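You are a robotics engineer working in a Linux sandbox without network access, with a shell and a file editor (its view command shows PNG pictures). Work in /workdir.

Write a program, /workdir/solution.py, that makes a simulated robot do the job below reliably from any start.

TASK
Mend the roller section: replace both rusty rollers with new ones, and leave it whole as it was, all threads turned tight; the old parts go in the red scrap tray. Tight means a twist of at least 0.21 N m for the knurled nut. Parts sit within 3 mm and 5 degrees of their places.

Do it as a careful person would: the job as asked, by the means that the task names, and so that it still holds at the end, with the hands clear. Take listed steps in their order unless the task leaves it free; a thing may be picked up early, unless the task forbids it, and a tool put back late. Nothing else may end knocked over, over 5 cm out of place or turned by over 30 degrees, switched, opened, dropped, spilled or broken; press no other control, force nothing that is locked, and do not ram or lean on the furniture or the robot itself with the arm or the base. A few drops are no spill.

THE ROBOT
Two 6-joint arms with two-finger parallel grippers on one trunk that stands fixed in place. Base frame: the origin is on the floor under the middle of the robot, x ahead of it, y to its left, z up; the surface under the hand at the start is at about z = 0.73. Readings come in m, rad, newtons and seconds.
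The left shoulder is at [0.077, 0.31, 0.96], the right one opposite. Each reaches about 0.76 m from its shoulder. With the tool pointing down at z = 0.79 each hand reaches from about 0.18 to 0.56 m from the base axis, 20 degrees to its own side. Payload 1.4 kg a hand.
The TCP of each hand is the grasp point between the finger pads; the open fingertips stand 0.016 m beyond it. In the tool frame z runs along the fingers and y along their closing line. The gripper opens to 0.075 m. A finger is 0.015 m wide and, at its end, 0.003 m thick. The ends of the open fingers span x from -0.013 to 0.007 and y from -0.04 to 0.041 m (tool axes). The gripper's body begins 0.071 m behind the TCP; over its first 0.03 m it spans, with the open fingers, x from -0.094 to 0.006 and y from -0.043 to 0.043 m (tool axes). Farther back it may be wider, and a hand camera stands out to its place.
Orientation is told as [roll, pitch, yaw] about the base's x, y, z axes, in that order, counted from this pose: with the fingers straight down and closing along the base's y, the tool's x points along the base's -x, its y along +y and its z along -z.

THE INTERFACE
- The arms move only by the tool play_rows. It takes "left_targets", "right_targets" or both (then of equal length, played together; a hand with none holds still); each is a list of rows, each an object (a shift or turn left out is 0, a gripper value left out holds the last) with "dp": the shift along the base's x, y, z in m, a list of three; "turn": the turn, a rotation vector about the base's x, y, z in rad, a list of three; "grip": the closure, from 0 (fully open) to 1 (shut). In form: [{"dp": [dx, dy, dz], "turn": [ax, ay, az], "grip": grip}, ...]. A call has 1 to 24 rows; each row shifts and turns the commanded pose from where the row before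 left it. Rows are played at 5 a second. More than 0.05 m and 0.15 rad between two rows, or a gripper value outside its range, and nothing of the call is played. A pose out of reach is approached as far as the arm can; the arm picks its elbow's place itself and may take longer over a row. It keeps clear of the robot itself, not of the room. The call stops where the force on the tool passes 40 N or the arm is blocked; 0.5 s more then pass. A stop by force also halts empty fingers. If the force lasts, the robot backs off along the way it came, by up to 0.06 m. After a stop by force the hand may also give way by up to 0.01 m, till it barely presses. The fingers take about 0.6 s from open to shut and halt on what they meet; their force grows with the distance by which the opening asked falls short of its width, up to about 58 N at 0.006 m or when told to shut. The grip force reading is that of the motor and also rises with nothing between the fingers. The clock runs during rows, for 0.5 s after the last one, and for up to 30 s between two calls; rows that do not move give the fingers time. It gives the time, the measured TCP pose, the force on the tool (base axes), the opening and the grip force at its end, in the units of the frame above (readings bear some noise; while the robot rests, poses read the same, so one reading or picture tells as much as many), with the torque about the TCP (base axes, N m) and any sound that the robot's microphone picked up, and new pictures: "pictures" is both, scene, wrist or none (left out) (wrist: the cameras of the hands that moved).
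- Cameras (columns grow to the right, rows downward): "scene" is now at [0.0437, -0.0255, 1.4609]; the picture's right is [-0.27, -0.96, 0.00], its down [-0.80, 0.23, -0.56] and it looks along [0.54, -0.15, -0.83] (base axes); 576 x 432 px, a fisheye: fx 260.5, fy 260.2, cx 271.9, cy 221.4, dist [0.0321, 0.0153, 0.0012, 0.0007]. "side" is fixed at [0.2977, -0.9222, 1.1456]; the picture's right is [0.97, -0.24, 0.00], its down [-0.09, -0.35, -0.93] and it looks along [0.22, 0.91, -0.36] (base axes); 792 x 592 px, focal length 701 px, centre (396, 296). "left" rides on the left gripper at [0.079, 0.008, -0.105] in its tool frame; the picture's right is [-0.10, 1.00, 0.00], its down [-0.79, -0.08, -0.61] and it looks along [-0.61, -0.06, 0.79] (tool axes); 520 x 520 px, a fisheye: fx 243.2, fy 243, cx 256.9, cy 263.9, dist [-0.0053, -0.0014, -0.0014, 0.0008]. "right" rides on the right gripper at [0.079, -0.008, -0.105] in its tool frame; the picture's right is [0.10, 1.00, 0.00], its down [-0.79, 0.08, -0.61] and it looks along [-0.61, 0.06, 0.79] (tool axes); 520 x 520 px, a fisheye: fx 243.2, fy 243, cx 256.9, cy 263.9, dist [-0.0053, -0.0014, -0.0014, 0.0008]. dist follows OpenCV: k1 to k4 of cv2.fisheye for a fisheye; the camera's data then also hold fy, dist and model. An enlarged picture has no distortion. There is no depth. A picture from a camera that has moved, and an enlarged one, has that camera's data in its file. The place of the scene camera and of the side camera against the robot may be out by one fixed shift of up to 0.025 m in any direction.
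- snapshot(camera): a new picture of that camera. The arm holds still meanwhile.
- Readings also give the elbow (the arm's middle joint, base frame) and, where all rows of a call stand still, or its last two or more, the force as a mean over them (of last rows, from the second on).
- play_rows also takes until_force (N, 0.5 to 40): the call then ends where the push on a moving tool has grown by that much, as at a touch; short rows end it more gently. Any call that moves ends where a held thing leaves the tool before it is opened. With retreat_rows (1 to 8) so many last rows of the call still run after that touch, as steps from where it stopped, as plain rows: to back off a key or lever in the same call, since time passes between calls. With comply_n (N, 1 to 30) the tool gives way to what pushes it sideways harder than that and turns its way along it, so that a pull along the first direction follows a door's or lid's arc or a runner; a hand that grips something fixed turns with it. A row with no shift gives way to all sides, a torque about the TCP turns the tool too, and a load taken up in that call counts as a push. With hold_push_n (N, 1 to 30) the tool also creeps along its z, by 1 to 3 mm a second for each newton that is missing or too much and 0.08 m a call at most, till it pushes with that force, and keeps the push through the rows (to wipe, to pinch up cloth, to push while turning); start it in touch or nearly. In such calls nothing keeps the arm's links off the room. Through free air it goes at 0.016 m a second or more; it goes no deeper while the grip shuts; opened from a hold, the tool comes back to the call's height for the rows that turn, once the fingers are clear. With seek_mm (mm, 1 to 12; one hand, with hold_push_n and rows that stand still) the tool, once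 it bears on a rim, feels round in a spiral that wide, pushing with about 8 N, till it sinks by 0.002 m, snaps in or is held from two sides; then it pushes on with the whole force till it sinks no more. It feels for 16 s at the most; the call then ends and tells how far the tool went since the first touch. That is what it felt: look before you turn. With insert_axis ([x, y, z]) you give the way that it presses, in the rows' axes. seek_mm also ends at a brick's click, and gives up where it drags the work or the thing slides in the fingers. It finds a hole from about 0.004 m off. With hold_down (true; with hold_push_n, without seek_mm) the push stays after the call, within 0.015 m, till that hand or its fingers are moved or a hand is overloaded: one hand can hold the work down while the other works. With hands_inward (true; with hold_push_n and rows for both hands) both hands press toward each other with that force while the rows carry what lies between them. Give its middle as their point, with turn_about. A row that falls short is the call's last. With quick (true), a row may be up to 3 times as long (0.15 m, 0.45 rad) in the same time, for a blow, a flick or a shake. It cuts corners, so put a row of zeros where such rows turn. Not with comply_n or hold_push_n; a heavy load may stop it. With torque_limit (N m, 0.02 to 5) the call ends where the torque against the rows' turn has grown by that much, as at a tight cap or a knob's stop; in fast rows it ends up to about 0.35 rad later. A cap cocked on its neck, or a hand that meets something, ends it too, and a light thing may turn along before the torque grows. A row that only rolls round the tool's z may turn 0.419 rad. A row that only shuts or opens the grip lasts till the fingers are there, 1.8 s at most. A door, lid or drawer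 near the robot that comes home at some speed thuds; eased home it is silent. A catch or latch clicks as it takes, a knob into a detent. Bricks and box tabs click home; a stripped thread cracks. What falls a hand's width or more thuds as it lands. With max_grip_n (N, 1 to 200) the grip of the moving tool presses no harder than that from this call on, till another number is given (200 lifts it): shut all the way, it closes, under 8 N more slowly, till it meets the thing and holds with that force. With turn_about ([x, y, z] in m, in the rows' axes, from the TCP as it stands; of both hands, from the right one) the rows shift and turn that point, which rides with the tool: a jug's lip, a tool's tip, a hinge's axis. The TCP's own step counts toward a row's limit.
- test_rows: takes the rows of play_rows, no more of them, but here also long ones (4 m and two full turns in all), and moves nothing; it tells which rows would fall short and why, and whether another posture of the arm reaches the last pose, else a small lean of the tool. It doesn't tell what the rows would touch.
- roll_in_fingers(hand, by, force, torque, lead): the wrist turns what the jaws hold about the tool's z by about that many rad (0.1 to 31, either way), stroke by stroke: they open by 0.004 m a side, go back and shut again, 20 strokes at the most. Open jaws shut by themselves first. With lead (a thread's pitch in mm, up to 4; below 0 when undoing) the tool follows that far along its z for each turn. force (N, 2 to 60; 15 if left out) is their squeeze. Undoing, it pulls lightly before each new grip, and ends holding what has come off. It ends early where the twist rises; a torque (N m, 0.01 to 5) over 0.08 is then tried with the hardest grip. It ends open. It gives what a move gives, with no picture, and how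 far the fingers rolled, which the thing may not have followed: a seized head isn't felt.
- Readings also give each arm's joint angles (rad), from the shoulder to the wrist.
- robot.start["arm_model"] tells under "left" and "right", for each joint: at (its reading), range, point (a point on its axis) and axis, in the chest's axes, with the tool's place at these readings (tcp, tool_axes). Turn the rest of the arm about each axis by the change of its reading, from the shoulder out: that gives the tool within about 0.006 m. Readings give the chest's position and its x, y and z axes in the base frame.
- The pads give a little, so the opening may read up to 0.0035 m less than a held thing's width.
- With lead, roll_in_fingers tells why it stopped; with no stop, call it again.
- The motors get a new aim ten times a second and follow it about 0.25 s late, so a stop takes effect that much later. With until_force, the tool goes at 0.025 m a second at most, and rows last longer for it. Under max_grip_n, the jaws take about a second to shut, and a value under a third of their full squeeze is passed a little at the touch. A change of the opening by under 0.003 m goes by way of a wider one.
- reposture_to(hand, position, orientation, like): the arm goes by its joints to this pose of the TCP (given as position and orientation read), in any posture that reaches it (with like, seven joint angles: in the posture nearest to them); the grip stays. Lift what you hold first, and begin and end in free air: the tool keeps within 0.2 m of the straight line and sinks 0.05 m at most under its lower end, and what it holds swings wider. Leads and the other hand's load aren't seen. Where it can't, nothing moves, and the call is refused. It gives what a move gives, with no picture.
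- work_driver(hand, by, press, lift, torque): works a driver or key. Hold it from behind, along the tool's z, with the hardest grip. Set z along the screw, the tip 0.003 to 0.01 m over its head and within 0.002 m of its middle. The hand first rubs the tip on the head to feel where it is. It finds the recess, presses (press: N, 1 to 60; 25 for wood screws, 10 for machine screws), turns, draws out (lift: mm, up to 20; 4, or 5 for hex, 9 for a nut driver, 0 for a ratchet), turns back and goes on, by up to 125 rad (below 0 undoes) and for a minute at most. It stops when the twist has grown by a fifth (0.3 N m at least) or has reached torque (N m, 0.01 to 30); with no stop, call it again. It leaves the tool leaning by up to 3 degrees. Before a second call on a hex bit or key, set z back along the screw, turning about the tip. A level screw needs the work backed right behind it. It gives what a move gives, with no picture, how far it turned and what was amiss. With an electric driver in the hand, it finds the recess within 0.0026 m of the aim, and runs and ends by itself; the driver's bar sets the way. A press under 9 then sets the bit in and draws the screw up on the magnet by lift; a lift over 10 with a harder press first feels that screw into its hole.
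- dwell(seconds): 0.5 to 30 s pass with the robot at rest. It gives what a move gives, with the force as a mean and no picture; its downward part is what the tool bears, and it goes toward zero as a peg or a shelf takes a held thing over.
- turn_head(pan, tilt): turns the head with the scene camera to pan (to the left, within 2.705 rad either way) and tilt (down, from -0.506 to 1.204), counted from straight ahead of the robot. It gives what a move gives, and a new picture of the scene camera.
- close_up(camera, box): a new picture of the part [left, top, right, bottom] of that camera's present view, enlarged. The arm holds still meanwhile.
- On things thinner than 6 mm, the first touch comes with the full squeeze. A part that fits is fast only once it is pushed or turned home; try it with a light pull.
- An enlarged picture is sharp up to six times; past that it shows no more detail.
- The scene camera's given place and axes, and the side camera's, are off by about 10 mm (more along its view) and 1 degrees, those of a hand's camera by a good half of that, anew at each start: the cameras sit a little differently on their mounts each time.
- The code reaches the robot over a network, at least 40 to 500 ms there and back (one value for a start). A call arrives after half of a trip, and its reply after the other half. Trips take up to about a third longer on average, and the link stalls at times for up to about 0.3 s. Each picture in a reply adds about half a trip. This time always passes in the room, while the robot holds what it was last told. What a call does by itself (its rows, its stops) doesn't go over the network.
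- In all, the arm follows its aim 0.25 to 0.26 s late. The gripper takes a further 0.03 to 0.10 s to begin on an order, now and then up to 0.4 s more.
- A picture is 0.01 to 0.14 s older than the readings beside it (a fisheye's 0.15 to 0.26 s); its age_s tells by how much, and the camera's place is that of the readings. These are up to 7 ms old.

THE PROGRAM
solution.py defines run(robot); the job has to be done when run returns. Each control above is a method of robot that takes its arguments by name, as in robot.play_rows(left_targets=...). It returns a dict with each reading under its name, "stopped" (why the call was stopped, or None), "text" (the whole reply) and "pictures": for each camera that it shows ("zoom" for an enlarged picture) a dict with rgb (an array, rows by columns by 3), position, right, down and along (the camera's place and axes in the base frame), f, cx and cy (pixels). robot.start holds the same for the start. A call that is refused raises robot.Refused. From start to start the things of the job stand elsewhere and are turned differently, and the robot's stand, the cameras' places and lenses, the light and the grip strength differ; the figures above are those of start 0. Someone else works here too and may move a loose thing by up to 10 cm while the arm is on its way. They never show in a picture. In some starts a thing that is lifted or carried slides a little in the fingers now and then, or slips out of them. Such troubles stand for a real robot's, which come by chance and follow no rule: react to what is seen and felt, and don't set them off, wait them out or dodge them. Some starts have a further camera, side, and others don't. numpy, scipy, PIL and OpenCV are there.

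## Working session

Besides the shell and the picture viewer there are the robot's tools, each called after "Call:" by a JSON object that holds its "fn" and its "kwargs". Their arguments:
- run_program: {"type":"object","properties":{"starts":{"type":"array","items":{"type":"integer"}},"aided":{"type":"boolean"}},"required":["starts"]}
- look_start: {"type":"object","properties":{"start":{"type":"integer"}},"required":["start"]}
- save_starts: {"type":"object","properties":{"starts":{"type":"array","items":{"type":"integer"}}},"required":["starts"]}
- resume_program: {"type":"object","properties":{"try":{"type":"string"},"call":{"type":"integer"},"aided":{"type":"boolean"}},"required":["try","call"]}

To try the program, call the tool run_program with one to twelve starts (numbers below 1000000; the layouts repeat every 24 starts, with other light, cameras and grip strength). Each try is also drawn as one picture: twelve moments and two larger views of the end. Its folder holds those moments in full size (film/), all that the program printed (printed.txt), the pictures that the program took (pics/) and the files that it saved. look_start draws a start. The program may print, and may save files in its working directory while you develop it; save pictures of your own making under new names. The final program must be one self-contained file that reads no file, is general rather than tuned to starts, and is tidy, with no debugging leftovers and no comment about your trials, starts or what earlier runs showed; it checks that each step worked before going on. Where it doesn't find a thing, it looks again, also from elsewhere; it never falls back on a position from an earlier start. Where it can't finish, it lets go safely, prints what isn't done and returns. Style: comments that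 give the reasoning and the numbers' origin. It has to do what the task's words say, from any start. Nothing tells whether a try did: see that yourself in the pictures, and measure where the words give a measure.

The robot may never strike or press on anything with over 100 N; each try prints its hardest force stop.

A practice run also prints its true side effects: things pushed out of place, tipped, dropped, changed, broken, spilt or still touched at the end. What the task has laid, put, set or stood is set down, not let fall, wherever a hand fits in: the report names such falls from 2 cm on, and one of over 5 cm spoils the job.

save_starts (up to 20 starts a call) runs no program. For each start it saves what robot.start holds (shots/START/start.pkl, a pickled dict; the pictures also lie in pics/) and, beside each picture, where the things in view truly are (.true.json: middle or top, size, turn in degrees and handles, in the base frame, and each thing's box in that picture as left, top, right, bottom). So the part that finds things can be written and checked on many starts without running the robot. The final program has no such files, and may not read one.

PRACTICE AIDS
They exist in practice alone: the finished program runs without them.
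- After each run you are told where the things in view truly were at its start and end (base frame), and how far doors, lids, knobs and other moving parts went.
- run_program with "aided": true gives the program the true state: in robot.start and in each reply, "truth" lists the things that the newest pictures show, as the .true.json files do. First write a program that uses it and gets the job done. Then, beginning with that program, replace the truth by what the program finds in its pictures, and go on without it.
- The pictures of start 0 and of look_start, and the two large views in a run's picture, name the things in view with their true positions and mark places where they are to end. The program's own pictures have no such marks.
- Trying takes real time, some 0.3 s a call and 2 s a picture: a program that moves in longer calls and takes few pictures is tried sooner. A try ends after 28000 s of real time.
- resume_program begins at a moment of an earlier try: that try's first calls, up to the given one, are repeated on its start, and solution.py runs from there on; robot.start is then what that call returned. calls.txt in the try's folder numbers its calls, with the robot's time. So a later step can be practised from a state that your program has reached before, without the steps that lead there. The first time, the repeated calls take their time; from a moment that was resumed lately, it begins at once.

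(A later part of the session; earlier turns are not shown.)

```bash
cd /workdir; cat src/p20_fit.py src/p15_parts.py src/p17_grip.py
```

```text
# Typical colours of what the cameras see. Only their hue tells one edge from another, since light and exposure
# vary; "dark" things are told by brightness, and bare steel mirrors anything, so it only has to differ.
TABLE, YELLOW, RUST, BLUE, STEEL, DARK, RED, HOLE, HAND, MIRROR = range(10)
COLOURS = np.array([(105, 150, 135), (230, 215, 80), (150, 85, 60), (40, 80, 170), (150, 152, 152), (40, 42, 48),
                    (200, 45, 45), (60, 50, 20), (35, 35, 33), (115, 140, 130)], float)


def edge_colour(a, b):
    """The direction in colour space of a step from stuff a to stuff b; zero where any step will do."""
    step = COLOURS[b] - COLOURS[a]
    dark = {a, b} & {DARK, HOLE, HAND}
    if dark and not {a, b} & {BLUE, RUST}:
        return unit(step)
    if {a, b} <= {TABLE, STEEL, MIRROR}:
        return np.zeros(3)
    return unit(step - step.mean())


EDGE_COLOURS = np.array([[edge_colour(a, b) for b in range(10)] for a in range(10)])


def cast(eye, rays, bodies):
    """For each ray: the distance to the first solid, its stuff, and the index of its body (-1 for the table)."""
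    depth = np.full(len(rays), np.inf)
    stuff = np.full(len(rays), TABLE)
    owner = np.full(len(rays), -1)
    for index, body in enumerate(bodies):
        local_eye, local_rays = apply(inv(body.T), eye), rays @ body.T[:3, :3]
        ends = (np.array([body.low - 1e-4, body.high + 1e-4])[:, None] - local_eye) / (local_rays + 1e-12)
        near = np.flatnonzero(ends.min(0).max(1) < ends.max(0).min(1))
        for solid in body.solids if len(near) else ():
            t = solid.hit(local_eye, local_rays[near])
            first = t < depth[near]
            depth[near[first]], stuff[near[first]], owner[near[first]] = t[first], solid.stuff, index
    return depth, stuff, owner


class Outline:
    """Points on those edges of the `traced` bodies that a view should show, and how they move in the picture
    when the bodies move by a twist about the point `about`."""

    def __init__(self, view, traced, others, about, spacing=3.5):
        eye = view.T[:3, 3]
        points, tangents = [], []
        for body in traced:
            local_eye = apply(inv(body.T), eye)
            for solid in body.solids:
                if solid.traced:
                    for p, t in solid.outline(local_eye, spacing / view.f[0]):
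                        points.append(apply(body.T, p))
                        tangents.append(t @ body.T[:3, :3].T)
        points, tangents = np.vstack(points), np.vstack(tangents)
        keep = view.shows(view.project(points), 5) & ((points - eye) @ view.T[:3, 2] > 0.01)
        points, tangents = points[keep], tangents[keep]
        pixels = view.project(points)
        along = unit(view.project(points + 1e-5 * tangents) - pixels)
        normals = np.column_stack([-along[:, 1], along[:, 0]])
        n = len(points)
        rays = np.vstack([unit(points - eye), view.rays(pixels - 1.5 * normals), view.rays(pixels + 1.5 * normals)])
        depth, stuff, owner = cast(eye, rays, list(traced) + list(others))
        reach = np.linalg.norm(points - eye, axis=1)
        before, after = stuff[n:2 * n], stuff[2 * n:]
        keep = depth[:n] > reach - 0.0006
        for side in (slice(n, 2 * n), slice(2 * n, None)):
            keep &= (owner[side] < len(traced)) | (depth[side] > reach - 0.002)
        # Within one stuff only a step in depth on bright steel gives an edge that can be counted on.
        gap = np.abs(np.minimum(depth[n:2 * n], 9) - np.minimum(depth[2 * n:], 9))
        keep &= (before != after) | ((before == STEEL) & (gap > 0.008))
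        keep &= ~(np.isin(before, (DARK, HAND)) & np.isin(after, (DARK, HAND)))
        self.points, self.pixels, self.normals = points[keep], pixels[keep], normals[keep]
        self.stuffs = np.column_stack([before, after])[keep]
        self.colours = EDGE_COLOURS[before[keep], after[keep]]
        self.free = ~self.colours.any(1)
        steps = [np.broadcast_to(a, self.points.shape) for a in (X, Y, Z)]
        steps += [np.cross(a, self.points - about) for a in (X, Y, Z)]
        self.flow = np.stack([(view.project(self.points + 1e-5 * s) - self.pixels) / 1e-5 for s in steps], -1)

    def __len__(self):
        return len(self.points)

    def strength(self, gradient):
        """How much a colour gradient (n x m x 3) looks like the edge expected at each point."""
        size = np.linalg.norm(gradient, axis=-1)
        agree = np.einsum("nmc,nc->nm", gradient, self.colours)
        return np.where(self.free[:, None], 0.5 * size, np.maximum(agree, 0)), size


def search(view, outline, root, rng):
    """The best of many twists drawn from a prior (`root` is a square root of its covariance). The picture is
    blurred at first and sharpened as the draws close in on the best ones."""
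    pick = np.linspace(0, len(outline) - 1, min(len(outline), 260)).astype(int)
    pixels, normals, flow = outline.pixels[pick], outline.normals[pick], outline.flow[pick] @ root
    colours, free = outline.colours[pick], outline.free[pick]
    spread = np.sqrt((flow ** 2).sum((1, 2)).mean())
    draws = rng.normal(size=(1500, root.shape[1]))
    draws[0] = 0
    blur = np.clip(spread / 4, 1.0, 6.0)
    width = 1.0
    for _ in range(5):
        image = cv2.GaussianBlur(view.rgb, (0, 0), blur)
        places = pixels[:, None] + np.einsum("nik,hk->nhi", flow, draws)
        offset = (blur + 0.5) * normals[:, None]
        step = view.sample(places + offset, image) - view.sample(places - offset, image)
        value = np.where(free[:, None], 0.3 * np.linalg.norm(step, axis=-1), np.einsum("nhc,nc->nh", step, colours))
        score = np.tanh(value / 35).mean(0) - 0.004 * (draws ** 2).sum(1)
        best = draws[np.argsort(-score)[:20]]
        width *= 0.5
        draws = np.vstack([best, best[rng.integers(0, 20, 500)] + width * rng.normal(size=(500, root.shape[1]))])
        blur = max(1.0, 0.65 * blur)
    return root @ best[0]


def match(view, outline, reach):
    """Offsets along the normals to the nearest good edges, and weights (zero where there is none)."""
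    offsets = np.arange(-reach - 1.5, reach + 1.6, 0.5)
    along = np.column_stack([outline.normals[:, 1], -outline.normals[:, 0]])
    line = outline.pixels[:, None] + offsets[None, :, None] * outline.normals[:, None]
    profile = sum(view.sample(line + side * along[:, None]) for side in (-1, 0, 1)) / 3
    strength, size = outline.strength((profile[:, 4:] - profile[:, :-4]) / 2)
    offsets = offsets[2:-2]
    peak = (size[:, 1:-1] >= size[:, :-2]) & (size[:, 1:-1] > size[:, 2:])
    merit = peak * np.tanh(strength[:, 1:-1] / 12) * np.exp(-0.5 * (offsets[1:-1] / (0.7 * reach)) ** 2)
    k = merit.argmax(1) + 1
    rows = np.arange(len(k))
    low, mid, high = size[rows, k - 1], size[rows, k], size[rows, k + 1]
    found = offsets[k] + 0.25 * (low - high) / np.minimum(low - 2 * mid + high, -1e-6)
    weight = np.tanh(strength[rows, k] / 12) * (merit.max(1) > 0.12)
    return np.where(weight > 0, found, 0), weight


def fit(view, traced, others, about, root, twist=None):
    """Moves the `traced` bodies as one until their edges lie on those of the picture, from a first twist or else
    from a search. Returns the motion, the share of the expected edges that were found there, and the information
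    that the picture gave on the twist. The bodies themselves are left as they were."""

    def outline_at(twist):
        motion = moved(np.eye(4), twist, about)
        return Outline(view, [b.at(motion @ b.T) for b in traced], others, about + twist[:3])

    lost = np.eye(4), 0.0, np.zeros((6, 6))
    if twist is None:
        outline = outline_at(np.zeros(6))
        if len(outline) < 12:
            return lost
        twist = search(view, outline, root, np.random.default_rng(0))
    state = np.linalg.lstsq(root, twist, rcond=None)[0]
    for reach in (5, 3, 2.5, 2):
        outline = outline_at(twist)
        if len(outline) < 12:
            return lost
        found, weight = match(view, outline, reach)
        slopes = np.einsum("ni,nik->nk", outline.normals, outline.flow)
        A = slopes @ root
        step = np.zeros(len(state))
        for scale in (reach / 2, reach / 3, reach / 4, reach / 5):
            # Neighbouring points err alike, so each counts as if it were good to 1.5 pixels only.
            w = weight / (1 + ((found - A @ step) / scale) ** 2) ** 2 / 1.5 ** 2
            step = np.linalg.solve((A.T * w) @ A + np.eye(len(state)), (A.T * w) @ found - state)
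        state = state + step
        twist = root @ state
    near = np.abs(found - A @ step) < 1.0
    share = ((weight > 0.25) & near).mean()
    return moved(np.eye(4), twist, about), share, (slopes.T * w) @ slopes


def spread(shift, turn, T=np.eye(4)):
    """The root of a prior with these standard deviations along and about the axes of T (m, degrees)."""
    sizes = np.r_[np.broadcast_to(shift, 3), np.radians(np.broadcast_to(turn, 3))]
    return np.kron(np.eye(2), T[:3, :3]) * sizes


# Sizes in m, measured in enlarged pictures of the hand cameras. The section's own axes are u along the rollers
# and away from the robot, v along the bars and z up from the table. A bar or roller lies along its own x.
TABLE_Z = 0.73
RAIL_U = 0.093
RAIL_TOP = 0.05
SLOT_V = (-0.105, -0.035, 0.035, 0.105)
AXLE_Z = 0.044
PIN_V = 0.145
PIN_TOP = 0.06
STUD_TOP = 0.08
BAR_HEIGHT = 0.018
KNOB_Z = 0.014
ROLLER_SEATS = [pose((0, v, AXLE_Z)) for v in SLOT_V]
BAR_SEATS = [pose((u, 0, RAIL_TOP + BAR_HEIGHT / 2), rot(Z * np.pi / 2)) for u in (-RAIL_U, RAIL_U)]
NUT_SEATS = [pose((u, 0, RAIL_TOP + BAR_HEIGHT + KNOB_Z)) for u in (-RAIL_U, RAIL_U)]


def frame_solids():
    """The rails' tops shine, while their upright faces mirror the table and show no edge against it."""
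    solids = [box((-0.085, 0.085), (side * 0.1215, side * 0.16), (0, 0.004), STEEL) for side in (-1, 1)]
    cuts = [-0.16] + [v + side * 0.007 for v in SLOT_V for side in (-1, 1)] + [0.16]
    for u in (-RAIL_U, RAIL_U):
        us = u - 0.008, u + 0.008
        solids.append(box(us, (-0.16, 0.16), (0, RAIL_TOP - 0.0003), MIRROR, False))
        solids += [box(us, vs, (RAIL_TOP - 0.0003, RAIL_TOP), STEEL) for vs in zip(cuts[::2], cuts[1::2])]
        solids.append(Drum((u, 0, RAIL_TOP), (u, 0, STUD_TOP), 0.004, MIRROR, False))
        solids += [Drum((u, v, RAIL_TOP), (u, v, PIN_TOP), 0.003, MIRROR, False) for v in (-PIN_V, PIN_V)]
    return solids


def bar_solids():
    top = BAR_HEIGHT / 2
    return [box((-0.16, 0.16), (-0.008, 0.008), (-top, top), YELLOW)] + [
        Drum((x, 0, top - 0.001), (x, 0, top + 0.0001), radius, HOLE)
        for x, radius in ((-PIN_V, 0.0033), (0, 0.005), (PIN_V, 0.0033))]


def nut_solids():
    """The nut's origin is the middle of its knob; a brass collar lies under that."""
    return [Drum(-0.007 * Z, 0.007 * Z, 0.015, DARK), Drum(-KNOB_Z * Z, -0.007 * Z, 0.0075, MIRROR, False)]


def roller_solids(rusty):
    return [Drum(-0.079 * X, 0.079 * X, 0.02, RUST if rusty else STEEL),
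            Drum(-0.0825 * X, 0.0825 * X, 0.0195, DARK if rusty else BLUE), Drum(-0.1 * X, 0.1 * X, 0.004, STEEL)]


def tray_solids():
    walls = [box((side * 0.119, side * 0.125), (-0.08, 0.08), (0, 0.045), RED) for side in (-1, 1)]
    walls += [box((-0.125, 0.125), (side * 0.074, side * 0.08), (0, 0.045), RED) for side in (-1, 1)]
    return walls + [box((-0.125, 0.125), (-0.08, 0.08), (0, 0.003), RED, False)]


def cradle_solids():
    return [box((-0.07, 0.07), (-0.075, 0.075), (0, 0.018), DARK)]


def leaflet_solids():
    """An A3 sheet on a stand that leans back by 27 degrees; its origin is the middle of its front edge."""
    return [Block([(x, y, z) for x, z in ((0, 0), (0.135, 0.265), (0.19, 0)) for y in (-0.21, 0.21)], MIRROR, False)]


# A finger is a wedge with these cross sections in the tool frame: z, its two bounds in x, and its thickness.
FINGER = np.array([(0.016, -0.008, 0.0047, 0.0031), (-0.0135, -0.0293, 0.0063, 0.0071),
                   (-0.05, -0.0525, 0.0073, 0.0211)])
FULL_OPENING = 0.075
ROOM = Body([box((-1, 2), (-2, 2), (TABLE_Z - 0.1, TABLE_Z), TABLE, False),
             box((-0.1, 0.16), (-0.45, 0.45), (0.8, 0.895), DARK, False)], np.eye(4))


def hand_solids(width):
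    solids = [box((-0.096, 0.008), (-0.045 - width / 4, 0.045 + width / 4), (-0.2, -0.0502), HAND, False)]
    for side in (-1, 1):
        for pair in zip(FINGER, FINGER[1:]):
            solids.append(Block([(x, side * (width / 2 + y), z) for z, x0, x1, thick in pair
                                 for x in (x0, x1) for y in (0.0004, thick)], HAND))
    return solids


def hand_balls(width):
    """Balls that fill the fingers, the gripper's body, the wrist and the camera on its stalk."""
    balls = []
    for z in (0.0145, 0.009, 0.002, -0.006, -0.015, -0.026, -0.038, -0.05):
        x0, x1, thick = (np.interp(-z, -FINGER[:, 0], FINGER[:, k]) for k in (1, 2, 3))
        r = thick / 2
        balls += [(x, side * (width / 2 + r), z, r) for side in (-1, 1) for x in np.linspace(x0 + r, x1 - r, 3)]
    balls += [(x, y, -0.086, 0.017) for x in np.linspace(-0.079, -0.009, 3) for y in np.linspace(-0.036, 0.036, 3)]
    balls += [(-0.044, 0, z, 0.045) for z in (-0.12, -0.17, -0.23)]
    balls += [(0.083, 0, -0.111, 0.021), (0.055, 0, -0.118, 0.012), (0.025, 0, -0.122, 0.012)]
    return np.array(balls)


def hold(pitch, reach, offset=0.0, tilt=0.0, yaw=0.0):
    """The tool in a thing's axes. The fingertips pass the thing's x axis by `reach` at `offset` from its middle,
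    and the tool leans along that axis by `pitch` and across it by `tilt` (degrees)."""
    pitch, tilt, yaw = np.radians([pitch, tilt, yaw])
    # The pad's middle lies 3 mm beside the tool's axis.
    return pose(offset * X, rot(X * tilt) @ tool_axes(yaw, pitch)) @ pose((0.003, 0, reach - FINGER[0, 0]))


class Grip:
    """How a sort of thing is held: its `holds` with a cost for each, the turns that leave it `alike`, its `size`
    between the fingers and their `opening` around it, its weight (N), the `lift` that takes it clear of its
    seat, how far it may `slide` in the hand (m, degrees; tool axes), and balls that fill it."""

    def __init__(self, solids, holds, alike, size, opening, weight, lift, slide, balls):
        poses, costs = (np.array(column) for column in zip(*holds))
        clear = clearance(poses, hand_balls(opening), [Body(solids, np.eye(4))]) > 0.004
        self.holds, self.costs, self.alike = poses[clear], costs[clear], np.array(alike)
        self.size, self.opening, self.weight, self.lift, self.slide = size, opening, weight, lift, slide
        self.balls = np.array(balls)
        self.span = np.max(self.balls[:, 0] + self.balls[:, 3])


# An upright hold in the middle is the surest; a leaning one, or one off the middle, only adds reach.
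NUT_GRIP = Grip(nut_solids(), [(hold(lean, 0.007), (lean / 25) ** 2) for lean in (0, 10, 20, 28, 35, 42)],
                [turned(Z * a) for a in np.radians(np.arange(0, 360, 15))],
                0.03, 0.052, 0.4, 0.016, ((0.003, 0.001, 0.0015), (0.5, 3, 0)), [(0, 0, 0, 0.016)])
BAR_GRIP = Grip(bar_solids(),
                [(hold(pitch, 0.006 - abs(pitch) / 8000 - abs(tilt) / 4000, offset, tilt, yaw),
                  (pitch / 25) ** 2 + (tilt / 8) ** 2 + (offset / 0.04) ** 2)
                 for pitch in (-25, -12, 0, 12, 25) for tilt in range(-24, 25, 4) for offset in (-0.04, 0, 0.04)
                 for yaw in (0, 180)],
                [np.eye(4)], 0.016, 0.036, 2.5, 0.042, ((0.006, 0.0015, 0.003), (7, 4, 1)),
                [(x, 0, 0, 0.01) for x in np.linspace(-0.15, 0.15, 21)])
ROLLER_GRIP = Grip(roller_solids(False),
                   [(hold(pitch, reach, offset), (pitch / 35) ** 2 + (offset / 0.04) ** 2 + (0.011 - reach) / 0.008)
                    for pitch in (-25, -12, 0, 15, 30, 40, 48) for reach in (0.0065, 0.011)
                    for offset in np.linspace(-0.066, 0.066, 7)],
                   [turned(X * a) @ turned(Z * b) for a in np.radians([0, -12, 12, -24, 24, -36, 36]) for b in (0, np.pi)],
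                   0.04, 0.052, 2.5, 0.045, ((0.008, 0.0015, 0.004), (0, 5, 1.5)),
                   [(x, 0, 0, 0.02) for x in np.linspace(-0.066, 0.066, 9)] + [(x, 0, 0, 0.006) for x in (-0.094, 0.094)])
```

```bash
cd /workdir; cat src/p25_find.py src/p30_kin.py
```

```text
@functools.lru_cache(6)
def colour_classes(view):
    """For each stuff, how much each pixel looks like it (0 to 1). Colours are taken against the green mat's,
    which cancels the camera's cast and exposure; the bounds are the ranges that the stuffs then cover."""
    log = np.log(view.rgb + 8)
    image = np.dstack([log[..., 0] - log[..., 1], log[..., 2] - log[..., 1], log.mean(-1)])
    # The mat is the greenest of the colours that cover much of the table in front of the robot.
    zone = np.mgrid[0.15:0.8:0.008, -0.7:0.8:0.008, TABLE_Z:1].reshape(3, -1).T
    pixels = view.project(zone)
    seen = view.sample(pixels[None], image)[0][view.shows(pixels) & ((zone - view.T[:3, 3]) @ view.T[:3, 2] > 0)]
    seen = np.vstack([seen[seen[:, 2] > 4.2], (-0.23, -0.03, 4.9)])
    counts, reds, blues = np.histogram2d(*seen.T[:2], (32, 20), ((-0.54, 0.1), (-0.2, 0.2)))
    counts = cv2.blur(counts, (3, 3))
    peaks = np.argwhere((counts == cv2.dilate(counts, np.ones((5, 5)))) & (counts >= 0.2 * counts.max()))
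    i, j = min(peaks, key=sum)
    mat = seen[np.abs(seen[:, :2] - (reds[i] + 0.01, blues[j] + 0.01)).max(1) < 0.05]
    red, blue, light = np.moveaxis(image - np.median(mat, 0).astype(np.float32), -1, 0)

    def within(a, low, high):
        return np.clip(0.5 + np.minimum(a - low, high - a) / 0.05, 0, 1)

    # In strong light the top of a bar is burnt out to white.
    burnt = (view.rgb[..., :2] > np.maximum(0.97 * view.rgb[..., :2].max((0, 1)), 225)).all(-1)
    return {TABLE: within(red, -0.09, 0.09) * within(blue, -0.09, 0.08),
            YELLOW: np.maximum(within(red, 0.14, 0.47) * within(blue, -9, -0.13), np.float32(0.8) * burnt),
            RUST: within(red, 0.46, 0.8) * within(blue, -0.5, -0.06),
            BLUE: within(red, -9, 0.05) * within(blue, 0.22, 9),
            STEEL: within(red, 0.08, 0.42) * within(blue, -0.15, 0.2) * within(light + 4 * (0.1 - blue), -0.25, 9),
            DARK: within(red, 0.05, 0.33) * within(blue, 0.07, 0.3) * within(light, -9, -0.12),
            RED: within(red - 2 * np.clip(-blue, -0.1, 0.1), 0.72, 9) * within(blue, -0.3, 0.3)}


class TopView:
    """A square of the level z as the views show it, later views over earlier ones. Each stuff's map runs from -1
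    (not that) to 1, and is 0 where the level is out of sight or behind one of the `known` bodies."""

    def __init__(self, views, z, centre, half, known=()):
        self.cell, self.z = max(0.002, half / 160), z
        steps = np.arange(-half, half, self.cell)
        self.points = np.stack(np.broadcast_arrays(centre[0] + steps, centre[1] + steps[:, None], z), -1)
        self.maps = {}
        for view in views:
            pixels = view.project(self.points)
            seen = view.shows(pixels) & ((self.points - view.T[:3, 3]) @ view.T[:3, 2] > 0.01)
            for stuff, image in colour_classes(view).items():
                self.maps[stuff] = np.where(seen, 2 * view.sample(pixels, image) - 1, self.maps.get(stuff, 0))
        eye = views[0].T[:3, 3]
        hidden = cast(eye, unit(self.points.reshape(-1, 3) - eye), known)[2].reshape(self.points.shape[:2]) >= 0
        hidden = cv2.dilate(hidden.astype(np.uint8), np.ones((3, 3))) > 0
        self.maps = {stuff: np.where(hidden, 0, m).astype(np.float32) for stuff, m in self.maps.items()}

    def matches(self, pattern, turns, count):
        """The best few places for a pattern of (stuff, weight, xs, ys) rectangles, as (score, pose)."""
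        size = int(max(np.hypot(np.abs(xs).max(), np.abs(ys).max()) for _, _, xs, ys in pattern) / self.cell) + 2
        gx, gy = np.meshgrid(*[np.arange(-size, size + 1) * self.cell] * 2)
        scores = []
        for yaw in turns:
            x, y = gx * np.cos(yaw) + gy * np.sin(yaw), gy * np.cos(yaw) - gx * np.sin(yaw)
            kernels = {}
            for stuff, weight, xs, ys in pattern:
                inside = (x >= min(xs)) & (x <= max(xs)) & (y >= min(ys)) & (y <= max(ys))
                kernels[stuff] = kernels.get(stuff, 0) + weight * inside / max(inside.sum(), 1)
            scores.append(sum(cv2.filter2D(self.maps[stuff], -1, kernel, borderType=cv2.BORDER_CONSTANT)
                              for stuff, kernel in kernels.items()))
        score, best = np.max(scores, 0), np.argmax(scores, 0)
        found = []
        for _ in range(count):
            i = np.unravel_index(score.argmax(), score.shape)
            T = pose(self.points[i], rot(Z * turns[best[i]]))
            found.append((score[i], T))
            score[np.all(np.abs(apply(inv(T), self.points)[..., :2]) < (0.6 * size * self.cell, 0.03), -1)] = -9
        return found


def patch(stuff, x, y, gap):
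    """A rectangle of one stuff with half sizes x and y, and other stuff around it from `gap` on."""
    return [(stuff, 0.5, (-x, x), (-y, y))] + [
        part for s in (-1, 1) for part in ((stuff, -0.18, (-x, x), (s * (y + gap), s * (y + gap + 0.012))),
                                           (stuff, -0.07, (s * (x + gap), s * (x + gap + 0.02)), (-y, y)))]


HALF_TURN = np.radians(np.arange(0, 180, 4))
FRAME_PATTERN = [(RUST, 0.3, (-0.07, 0.07), (-0.125, 0.125))] + [
    part for u in (-RAIL_U, RAIL_U) for part in ((YELLOW, 0.5, (u - 0.008, u + 0.008), (-0.16, 0.16)),
                                                 (YELLOW, -0.1, (u - 0.01, u + 0.01), (0.165, 0.2)),
                                                 (YELLOW, -0.1, (u - 0.01, u + 0.01), (-0.2, -0.165)))]
LEAFLET_PATTERN = [(TABLE, -0.4, (0, 0.03), (-0.21, 0.21)), (TABLE, 0.3, (-0.025, 0), (-0.21, 0.21)),
                   (TABLE, 0.15, (0, 0.03), (0.22, 0.26)), (TABLE, 0.15, (0, 0.03), (-0.26, -0.22))]


class Kind:
    """A sort of thing: its solids, its origin's height when it lies on the table, the level and pattern by which
    a top view shows it, how far (m, degrees; in its own axes) it may be from such a match, and how it is held or
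    by how much its `bed` raises what lies in it."""

    def __init__(self, name, solids, rest, level, pattern, doubt, grip=None, turns=HALF_TURN, bed=0.0):
        self.name, self.solids, self.rest, self.level = name, solids, rest, level
        self.pattern, self.doubt, self.grip, self.turns, self.bed = pattern, doubt, grip, turns, bed


ROLLER_DOUBT = (0.007, 0.004, 0.005), (0, 3, 3)
NEW_ROLLER_PATTERN = patch(STEEL, 0.076, 0.015, 0.009) + [(BLUE, -0.4, (-0.06, 0.06), (-0.015, 0.015))] + [
    (BLUE, 0.2, (s * 0.072, s * 0.098), (-0.018, 0.018)) for s in (-1, 1)]
NUT = Kind("nut", nut_solids(), KNOB_Z, 0.016, patch(DARK, 0.011, 0.011, 0.013),
           ((0.004, 0.004, 0.002), (1, 1, 0)), NUT_GRIP, [0.0])
BAR = Kind("bar", bar_solids(), BAR_HEIGHT / 2, 0.014, patch(YELLOW, 0.158, 0.008, 0.012),
           ((0.007, 0.004, 0.002), (0.5, 0.5, 2)), BAR_GRIP)
OLD_ROLLER = Kind("rusty roller", roller_solids(True), 0.02, 0.024, patch(RUST, 0.078, 0.018, 0.006), ROLLER_DOUBT,
                  ROLLER_GRIP)
NEW_ROLLER = Kind("new roller", roller_solids(False), 0.02, 0.026, NEW_ROLLER_PATTERN, ROLLER_DOUBT, ROLLER_GRIP)
TRAY = Kind("scrap tray", tray_solids(), 0, 0.025, patch(RED, 0.125, 0.08, 0.012),
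            ((0.008, 0.008, 0.0005), (0.3, 0.3, 3)), bed=0.003)
CRADLE = Kind("cradle", cradle_solids(), 0, 0.014, patch(DARK, 0.07, 0.075, 0.008),
              ((0.007, 0.007, 0.002), (0.5, 0.5, 4)), bed=0.008)


class Thing(Body):
    """A loose thing. It is `seated` while it is a part of the section, and `lost` while its place is unknown."""

    def __init__(self, kind, T, seated=False, lost=False):
        super().__init__(kind.solids, T)
        self.kind, self.seated, self.lost = kind, seated, lost


def colour_share(view, thing, others):
    """The share of what the view should show of a thing that has its main colour; 0 if it shows too little."""
    solid = thing.solids[0]
    inside = thing.low + np.random.default_rng(0).random((400, 3)) * (thing.high - thing.low)
    points = apply(thing.T, inside)
    pixels = view.project(points)
    _, stuff, owner = cast(view.T[:3, 3], unit(points - view.T[:3, 3]), [thing, *others])
    pixels = pixels[(owner == 0) & (stuff == solid.stuff) & view.shows(pixels)]
    return view.sample(pixels[None], colour_classes(view)[solid.stuff]).mean() if len(pixels) > 25 else 0.0


def refine(view, thing, others, root=None):
    """The thing's pose fitted to the view near where it is believed to be, or None if it isn't there. The prior
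    also allows for some error in the camera's place."""
    if root is None:
        root = np.hstack([spread(*thing.kind.doubt, thing.T), spread((0.003, 0.003, 0.0005), 0)[:, :3]])
    motion, share, _ = fit(view, [thing], others, thing.T[:3, 3], root)
    T = motion @ thing.T
    return T if share > 0.4 and colour_share(view, thing.at(T), others) > 0.45 else None


def hunt(views, kind, known, beneath, centre, half, mat):
    """Where the views show a thing of this kind on the mat around a place, apart from the `known` bodies and
    maybe on those `beneath`; None unless a candidate's edges bear it out or its colours are beyond doubt."""
    top = TopView(views, TABLE_Z + kind.level, centre, half, known)
    for score, T in top.matches(kind.pattern, kind.turns, 4):
        showing = [view for view in views if view.shows(view.project(T[:3, 3]), 5)]
        if score < 0.2 or not showing or not mat.holds(T[:3, 3]):
            continue
        beds = [b.kind.bed for b in beneath if np.all(np.abs(apply(inv(b.T), T[:3, 3])[:2]) < b.high[:2] - 0.01)]
        T[2, 3] = TABLE_Z + kind.rest + max(beds, default=0) * (kind.grip is not None)
        view = max(showing, key=lambda v: v.f[0] * v.shows(v.project(apply(T, kind.solids[0].corners))).mean())
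        fitted = refine(view, Thing(kind, T), known + beneath)
        if fitted is not None:
            # The distance is the least sure part of a fit, and nothing sinks into what it lies on.
            ray = fitted[:3, 3] - view.T[:3, 3]
            return pose(ray * max(0, T[2, 3] - fitted[2, 3]) / ray[2]) @ fitted
        if score > 0.92:
            return T
    return None


class Mat:
    """The green mat that the work lies on: its outline, and how far each place on it is from unknown things."""

    def __init__(self, views, centre, half):
        self.views, self.centre, self.half = views, centre, half
        top = TopView(views, TABLE_Z, centre, half)
        self.cell, self.points = top.cell, top.points
        green = cv2.morphologyEx((top.maps[TABLE] > 0).astype(np.uint8), cv2.MORPH_OPEN, np.ones((3, 3)))
        _, labels, stats, _ = cv2.connectedComponentsWithStats(green)
        main = 1 + np.argmax(stats[1:, cv2.CC_STAT_AREA]) if len(stats) > 1 else 0
        self.hull = ConvexHull(self.points[labels == main][:, :2]).equations
        self.survey([])

    def holds(self, points):
        return (points[..., :2] @ self.hull[:, :2].T + self.hull[:, 2]).max(-1) < 0

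    def survey(self, known):
        """What `known` bodies hide counts as free, since they are kept clear of by their own shapes."""
        seen = TopView(self.views, TABLE_Z, self.centre, self.half, known).maps[TABLE]
        free = cv2.morphologyEx((seen >= 0).astype(np.uint8), cv2.MORPH_CLOSE, np.ones((4, 4))) * self.holds(self.points)
        self.space = cv2.distanceTransform(free.astype(np.uint8), cv2.DIST_L2, 5) * self.cell

    def room(self, points):
        cells = np.round((points[..., :2] - self.points[0, 0, :2]) / self.cell).astype(int).clip(0, len(self.space) - 1)
        return self.space[cells[..., 1], cells[..., 0]]


class Chain:
    """The joints of one arm, from robot.start["arm_model"]: one about the vertical, three that pitch in the
    arm's plane, and two that cross in the wrist."""

    def __init__(self, model, chest):
        self.used = [i for i, (low, high) in enumerate(model["range"]) if high > low]
        self.at, self.range, points, axes = (np.array(model[k], float)[self.used]
                                             for k in ("at", "range", "point", "axis"))
        self.points, self.axes = apply(chest, points), unit(axes) @ chest[:3, :3].T
        self.cross = np.array([np.cross(np.eye(3), a) for a in self.axes])
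        self.tool = chest @ pose(model["tcp"], Rotation.from_matrix(np.transpose(model["tool_axes"])).as_matrix())
        self.upright, J, points = self.forward(np.zeros(6))
        self.upright_axes = J[3:].T
        wrist = points[4] + J[3:, 4] * ((points[5] - points[4]) @ J[3:, 4])
        self.wrist = apply(inv(self.upright), wrist)
        # In the arm's plane a point is a complex number, up + 1j * out, so that pitching multiplies it.
        self.base = points[0]
        self.links = np.diff([(p - self.base) @ (1j, 0, 1) for p in (self.base, *points[1:4], wrist)])
        self.straight = np.angle(self.links[1] / self.links[2])
        # The elbow's end is where it is nearly straight; the other joints stay a little inside their ranges.
        self.limits = self.range.T + np.array([[0.01], [-0.01]])
        self.limits[0, 2] = self.straight + 0.15

    def forward(self, q):
        """The tool's pose, its twist for each joint, and a point on each joint's axis."""
        angle = (q - self.at)[:, None, None]
        turns = np.eye(3) + np.sin(angle) * self.cross + (1 - np.cos(angle)) * (self.cross @ self.cross)
        R, t = np.eye(3), np.zeros(3)
        points, axes = np.empty((6, 3)), np.empty((6, 3))
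        for i in range(6):
            points[i], axes[i] = R @ self.points[i] + t, R @ self.axes[i]
            R = R @ turns[i]
            t = points[i] - R @ self.points[i]
        T = pose(t, R) @ self.tool
        return T, np.vstack([np.cross(axes, T[:3, 3] - points).T, axes.T]), points

    def backward(self, poses):
        """The angles, with the elbow up, for many poses; one that is too far gives a straight elbow."""
        wrist = poses[:, :3, :3] @ self.wrist + poses[:, :3, 3] - self.base
        swing = np.arctan2(wrist[:, 1], wrist[:, 0])
        R = rot(-swing[:, None] * Z) @ poses[:, :3, :3]
        pitch = np.arctan2(R[:, 0, 2], R[:, 2, 2]) % (2 * np.pi)
        q5 = np.arccos(np.clip(R[:, :, 2] @ self.upright[:3, 2], -1, 1))
        rest = rot(-q5[:, None] * self.upright_axes[4]) @ rot(-pitch[:, None] * Y) @ R @ self.upright[:3, :3].T
        start, upper, lower, last = self.links
        span = wrist[:, 2] + 1j * np.hypot(wrist[:, 0], wrist[:, 1]) - start - last * np.exp(1j * pitch)
        cos = (np.abs(span) ** 2 - abs(upper) ** 2 - abs(lower) ** 2) / (2 * abs(upper) * abs(lower))
        q3 = self.straight + np.arccos(np.clip(cos, -1, 1))
        q2 = np.angle(span / (upper + lower * np.exp(1j * q3)))
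        return np.column_stack([swing * self.upright_axes[0, 2], q2, q3, pitch - q2 - q3, q5,
                                rotvec(rest) @ self.upright_axes[5]])

    def room(self, q):
        """How far (rad) each joint is from its nearer end."""
        return np.minimum(q - self.limits[0], self.limits[1] - q)
```

```bash
cd /workdir; cat src/p40_arm.py
```

```text
class Calibration:
    """Where a hand and its camera truly are, given the motors' angles: a Kalman filter over the joints' offsets,
    their sag under gravity and their slack, the camera's seat on its mount, the arm's place against the work,
    and a small rest that holds only near the last posture seen."""

    OFFSET, SAG, SLACK, MOUNT, BASE, REST = (slice(6 * i, 6 * i + 6) for i in range(6))
    REST_SIZE = np.r_[[0.0004] * 3, [0.0015] * 3]

    def __init__(self, chain, mount):
        self.chain, self.mount = chain, mount
        self.x = np.zeros(36)
        self.x[self.SLACK] = (0.0025, 0.0005, 0.0005, 0.001, 0.002, 0.0015)
        # Doubts in m and rad, sized so that the hand may be some millimetres and degrees off, as it is said to be.
        self.P = np.diag(np.r_[0.02, 0.02, 0.02, 0.03, 0.03, 0.03,
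                               0, 0.002, 0.002, 0.008, 0.008, 0,
                               0.001, 0.0005, 0.0005, 0.001, 0.001, 0.001,
                               0.007, 0.005, 0.007, 0.006, 0.006, 0.008,
                               0.013, 0.013, 0.002, 0.003, 0.003, 0.013, self.REST_SIZE] ** 2)
        self.seen_at = chain.at
        self.load = 0.0

    def gravity(self, q):
        """Rough joint torques (N m) from the weights of the links and the load; only their run matters."""
        T, J, points = self.chain.forward(q)
        places = np.array([points[0], points[1:3].mean(0), points[2:4].mean(0), points[4], points[5],
                           apply(T, (-0.044, 0, -0.1))])
        weights = np.array([0, 14, 10, 4.5, 4, 7])[:, None]
        moment = np.cumsum((weights * places)[::-1], 0)[::-1] - np.cumsum(weights[::-1], 0)[::-1] * points
        return (np.cross(moment, -Z) * J[3:].T).sum(1) - self.load * J[2]

    def fading(self, q):
        return np.exp(-np.linalg.norm(q - self.seen_at) / 0.8)

    def joint_error(self, q, side):
        return self.x[self.OFFSET] + self.x[self.SAG] * self.gravity(q) - self.x[self.SLACK] * side

    def base(self):
        return moved(np.eye(4), self.x[self.BASE], self.chain.base)

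    def tool(self, q, side=0):
        """`side` tells for each joint which way (-1 to 1) its motor has taken up the slack."""
        T = self.base() @ self.chain.forward(q + self.joint_error(q, side))[0]
        return moved(T, self.x[self.REST] * self.fading(q))

    def postures(self, poses):
        """Motor angles for many true poses at once, good to some mrad."""
        return self.chain.backward(inv(self.base()) @ poses) - self.joint_error(self.seen_at, 0)

    def angles(self, T):
        """The motor angles, with the slack centred, that put the tool at the true pose T."""
        asked = T
        for _ in range(2):
            asked = T @ inv(self.tool(self.postures(asked[None])[0])) @ asked
        return self.postures(asked[None])[0]

    def camera_seat(self):
        return moved(self.mount, self.x[self.MOUNT])

    def slopes(self, q, side):
        """How the camera's twist about its own centre depends on the filter's state."""
        T = self.tool(q, side)
        eye = apply(T, self.camera_seat()[:3, 3])

        def carried(pivot):
            A = np.eye(6)
            A[:3, 3:] = np.cross(np.eye(3), eye - pivot).T
            return A

        J = carried(T[:3, 3]) @ self.chain.forward(q)[1]
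        return np.hstack([J, J * self.gravity(q), -J * side, np.kron(np.eye(2), T[:3, :3]),
                          carried(self.chain.base), carried(T[:3, 3])])

    def arrive(self, q):
        keep = np.ones(36)
        keep[self.REST] = self.fading(q)
        self.x, self.P = self.x * keep, self.P * np.outer(keep, keep)
        self.P[self.REST, self.REST] += np.diag(self.REST_SIZE ** 2) * (1.05 - keep[-1] ** 2)
        self.seen_at = q

    def doubt(self, q, side):
        H = self.slopes(q, side)
        return H @ self.P @ H.T

    def update(self, H, error, noise):
        gain = self.P @ H.T @ np.linalg.inv(H @ self.P @ H.T + noise)
        self.x = self.x + gain @ error
        self.P = self.P - gain @ H @ self.P
        self.P = (self.P + self.P.T) / 2


class Setback(Exception):
    """A step went wrong in a way that a new try may mend."""


def miss(A, B, span):
    """How far apart two poses put points that lie up to `span` from their origin."""
    twist = between(A, B)
    return np.hypot(np.linalg.norm(twist[:3]), span * np.linalg.norm(twist[3:]))


class Arm:
    """One arm, moved in true poses. Each joint follows its aim only once that leads by a dead band, and its link
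    follows the motor only once the slack is taken up; both are added to the aim in the direction of travel."""

    # For each joint: a step too small to count as travel (rad), how much later than the big joints it follows (s),
    # and its stiffness (N m per rad), taken from the lag under a known load.
    STILL = np.array([0.001, 0.002, 0.002, 0.003, 0.003, 0.003])
    LATE = np.array([0, 0, 0, 0.12, 0.12, 0.12])
    STIFFNESS = np.array([80, 80, 80, 10, 10, 10])

    def __init__(self, robot, name):
        self.robot, self.name = robot, name
        start = robot.start
        self.chain = Chain(start["arm_model"][name], pose(start["chest position"], np.transpose(start["chest axes"])))
        self.q, self.side = self.chain.at, np.zeros(6)
        self.read(start)
        self.cal = Calibration(self.chain, inv(self.chain.forward(self.q)[0]) @ View(start["pictures"][name]).T)
        self.aim, self.aim_known = self.q, True
        # Dead bands in rad, toward smaller and toward larger angles; they are refined as the arm moves.
        self.lead = np.array([-1, 1])[:, None] * np.array([0.0055, 0.02, 0.012, 0.014, 0.014, 0.015])
        self.held, self.grasp = None, None

    def read(self, reply):
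        self.reply = reply
        axes = Rotation.from_euler("xyz", reply[self.name + "_orientation"]).as_matrix() @ DOWN
        self.note(pose(reply[self.name + "_position"], axes), np.array(reply[self.name + "_joint angles"])[self.chain.used])
        self.width = reply[self.name + "_grip_width"]

    def note(self, T, angles):
        """Takes in a reading. The pose has more digits than the angles, so it is used to refine them."""
        near, J, _ = self.chain.forward(angles)
        JW = J.T * np.array([1, 1, 1, 0.04, 0.04, 0.04])
        q = angles + np.linalg.solve(JW @ J + 0.001 * np.eye(6), JW @ between(near, T))
        self.side = np.clip(self.side + (q - self.q) / 0.003, -1, 1)
        self.q = q

    @property
    def tool(self):
        return self.cal.tool(self.q, self.side)

    def body(self):
        return Body(hand_solids(self.width), self.tool)

    def carry(self, thing):
        """From now on this thing, or none, moves with the hand."""
        self.held = thing
        self.grasp = None if thing is None else inv(self.tool) @ thing.T
        self.cal.load = 0.0 if thing is None else thing.kind.grip.weight

    def play(self, aims, widths=None, quick=False, **options):
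        """Sends joint aims, one for each row, as steps of the tool's pose."""
        rows, T = [], self.chain.forward(self.aim)[0]
        longest = np.array([0.049, 0.148]) * (3 if quick else 1)
        for i, aim in enumerate(aims):
            T, before = self.chain.forward(aim)[0], T
            step = between(before, T).reshape(2, 3)
            parts = 1 + int((np.linalg.norm(step, axis=1) / longest).max())
            row = {"dp": (step[0] / parts).tolist(), "turn": (step[1] / parts).tolist()}
            rows += [row if widths is None else {**row, "grip": float(1 - widths[i] / FULL_OPENING)}] * parts
        self.aim = aims[-1]
        for first in range(0, len(rows), 24):
            self.read(self.robot.play_rows(**{self.name + "_targets": rows[first:first + 24]}, quick=quick, **options))
            if self.held:
                self.held.T = self.tool @ self.grasp
            if self.reply["stopped"] or any("out of reach" in key for key in self.reply):
                # The rows were cut short somewhere; the next move in free air shows where the aim was left.
                self.aim, self.aim_known = self.q, False
                raise Setback(self.reply["stopped"] or f"the {self.name} arm fell short")

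    def sag(self, q, push=0.0):
        """What the aims need to bear the load, less a downward push (N) that the tool is to give."""
        return (self.cal.load - push) * self.chain.forward(q)[1][2] / self.STIFFNESS

    def aims_along(self, postures, push=0.0):
        """Aims that drag the links through these postures, and the way (-1, 0 or 1) that each joint went last."""
        slack = np.abs(self.cal.x[Calibration.SLACK])
        middle, half = self.lead.mean(0), (self.lead[1] - self.lead[0]) / 2 + slack
        aims, way = [], np.zeros(6)
        mark = before = self.q - slack * self.side
        for q in postures:
            moving = np.abs(q - mark) > self.STILL
            way, mark = np.where(moving, np.sign(q - mark), way), np.where(moving, q, mark)
            aim = q + self.sag(q, push) + middle + way * half + self.LATE * (q - before) / 0.2
            aims.append(np.clip(aim, *self.chain.limits))
            before = q
        return aims, way

    def follow(self, postures, rest=3, width=None, free=True, push=0.0, **options):
        """Runs through postures, one for each row, and rests for some rows. In free air, how far the joints that
        moved to the last then trail their aims corrects their dead bands."""
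        start = self.q
        aims, way = self.aims_along(postures + postures[-1:] * rest, push)
        self.play(aims, None if width is None else [width] * len(aims), **options)
        if free and rest > 2:
            off = self.aim - self.q - self.sag(self.q) - np.where(way > 0, self.lead[1], self.lead[0])
            slid = (np.abs(postures[-1] - ([start] + postures)[-4:][0]) > 0.008) & (way != 0)
            if self.aim_known:
                self.lead[(way > 0).astype(int), np.arange(6)] += 0.7 * slid * np.clip(off, -0.012, 0.012)
            else:
                self.aim, self.aim_known = self.aim - off * slid, slid.all()

    def line(self, A, B, speed):
        """Postures on the straight way from pose A to pose B, one for each row of 0.2 s."""
        twist = between(A, B)
        count = 1 + int(max(np.linalg.norm(twist[:3]) / (0.2 * speed), np.linalg.norm(twist[3:]) / 0.1))
        return [self.cal.angles(moved(A, twist * (i + 1) / count)) for i in range(count)]

    def glide(self, T, speed, **options):
        self.follow(self.line(self.tool, T, speed), **options)

    def run_up(self, q):
        """A short way down to posture q on which every joint moves enough to slide evenly instead of jumping."""
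        J = self.chain.forward(q)[1]
        back = np.linalg.solve(J.T @ J + 1e-4 * np.eye(6), J.T @ np.r_[0, 0, 0.008, 0, 0, 0])
        back[[0, 4, 5]] = 1e-6 * np.array([1, -np.sign(J[:3, 0] @ J[:3, 4]), 1])
        back = np.sign(back) * np.clip(np.abs(back), (0.009, 0.02, 0.02, 0.02, 0.02, 0.02), 0.05)
        return [q + share * back for share in (1, 1, 1, 2 / 3, 1 / 3, 0)]

    def settle(self, T, within, span, tries=3):
        """Comes down to T again and again until the tool is there."""
        for _ in range(tries):
            if miss(self.tool, T, span) < within:
                break
            self.follow(self.run_up(self.cal.angles(T)))

    def set_width(self, width, **options):
        """Moves the fingers while the aim is drawn back to where the arm is, so that nothing springs or presses."""
        self.follow([self.q - np.abs(self.cal.x[Calibration.SLACK]) * self.side], 2, width, free=False, **options)

    def look(self):
        """A picture from this hand, placed where the camera is believed to be."""
        view = View(self.robot.snapshot(camera=self.name)["pictures"][self.name])
        self.note(view.T @ inv(self.cal.mount), self.q)
        self.place(view)
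        return view

    def place(self, view):
        view.T = self.tool @ self.cal.camera_seat()
        if self.held:
            self.held.T = self.tool @ self.grasp

    def learn_mount(self, view):
        """The fingers show where the camera sits against them; False if they were not found."""
        view.T = self.cal.camera_seat()
        tips = np.array([0, 0, 0.005])
        motion, share, _ = fit(view, [Body(hand_solids(self.width), np.eye(4))], [], view.T[:3, 3], spread(0.006, 0.3))
        if share > 0.6:
            H = np.zeros((3, 36))
            H[:, Calibration.MOUNT] = np.hstack([np.eye(3), np.cross(np.eye(3), tips - view.T[:3, 3]).T])
            self.cal.update(H, apply(inv(motion), tips) - tips, np.diag([0.0005, 0.0003, 0.0005]) ** 2)
        self.place(view)
        return share > 0.6

    def learn_pose(self, view, exact, rough, others):
        """Corrects the calibration by the edges of bodies whose places are known; False if they were not found.
        The `rough` ones, which have some play, only help to find the `exact` ones."""
        cal, eye = self.cal, view.T[:3, 3]
        cal.arrive(self.q)
        loose = 4 * cal.doubt(self.q, self.side) + spread(0.0015, 0.4) ** 2
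        root, others = np.linalg.cholesky(loose), [self.body(), *others]
        first = fit(view, exact + rough, others, eye, root)[0]
        motion, share, information = fit(view, exact, rough + others, eye, root, between(view.T, first @ view.T))
        if share < 0.45:
            return False
        noise = np.linalg.inv(information + np.linalg.inv(loose)) + spread(0.0001, 0.03) ** 2
        cal.update(cal.slopes(self.q, self.side), between(view.T, inv(motion) @ view.T), noise)
        self.place(view)
        return True
```

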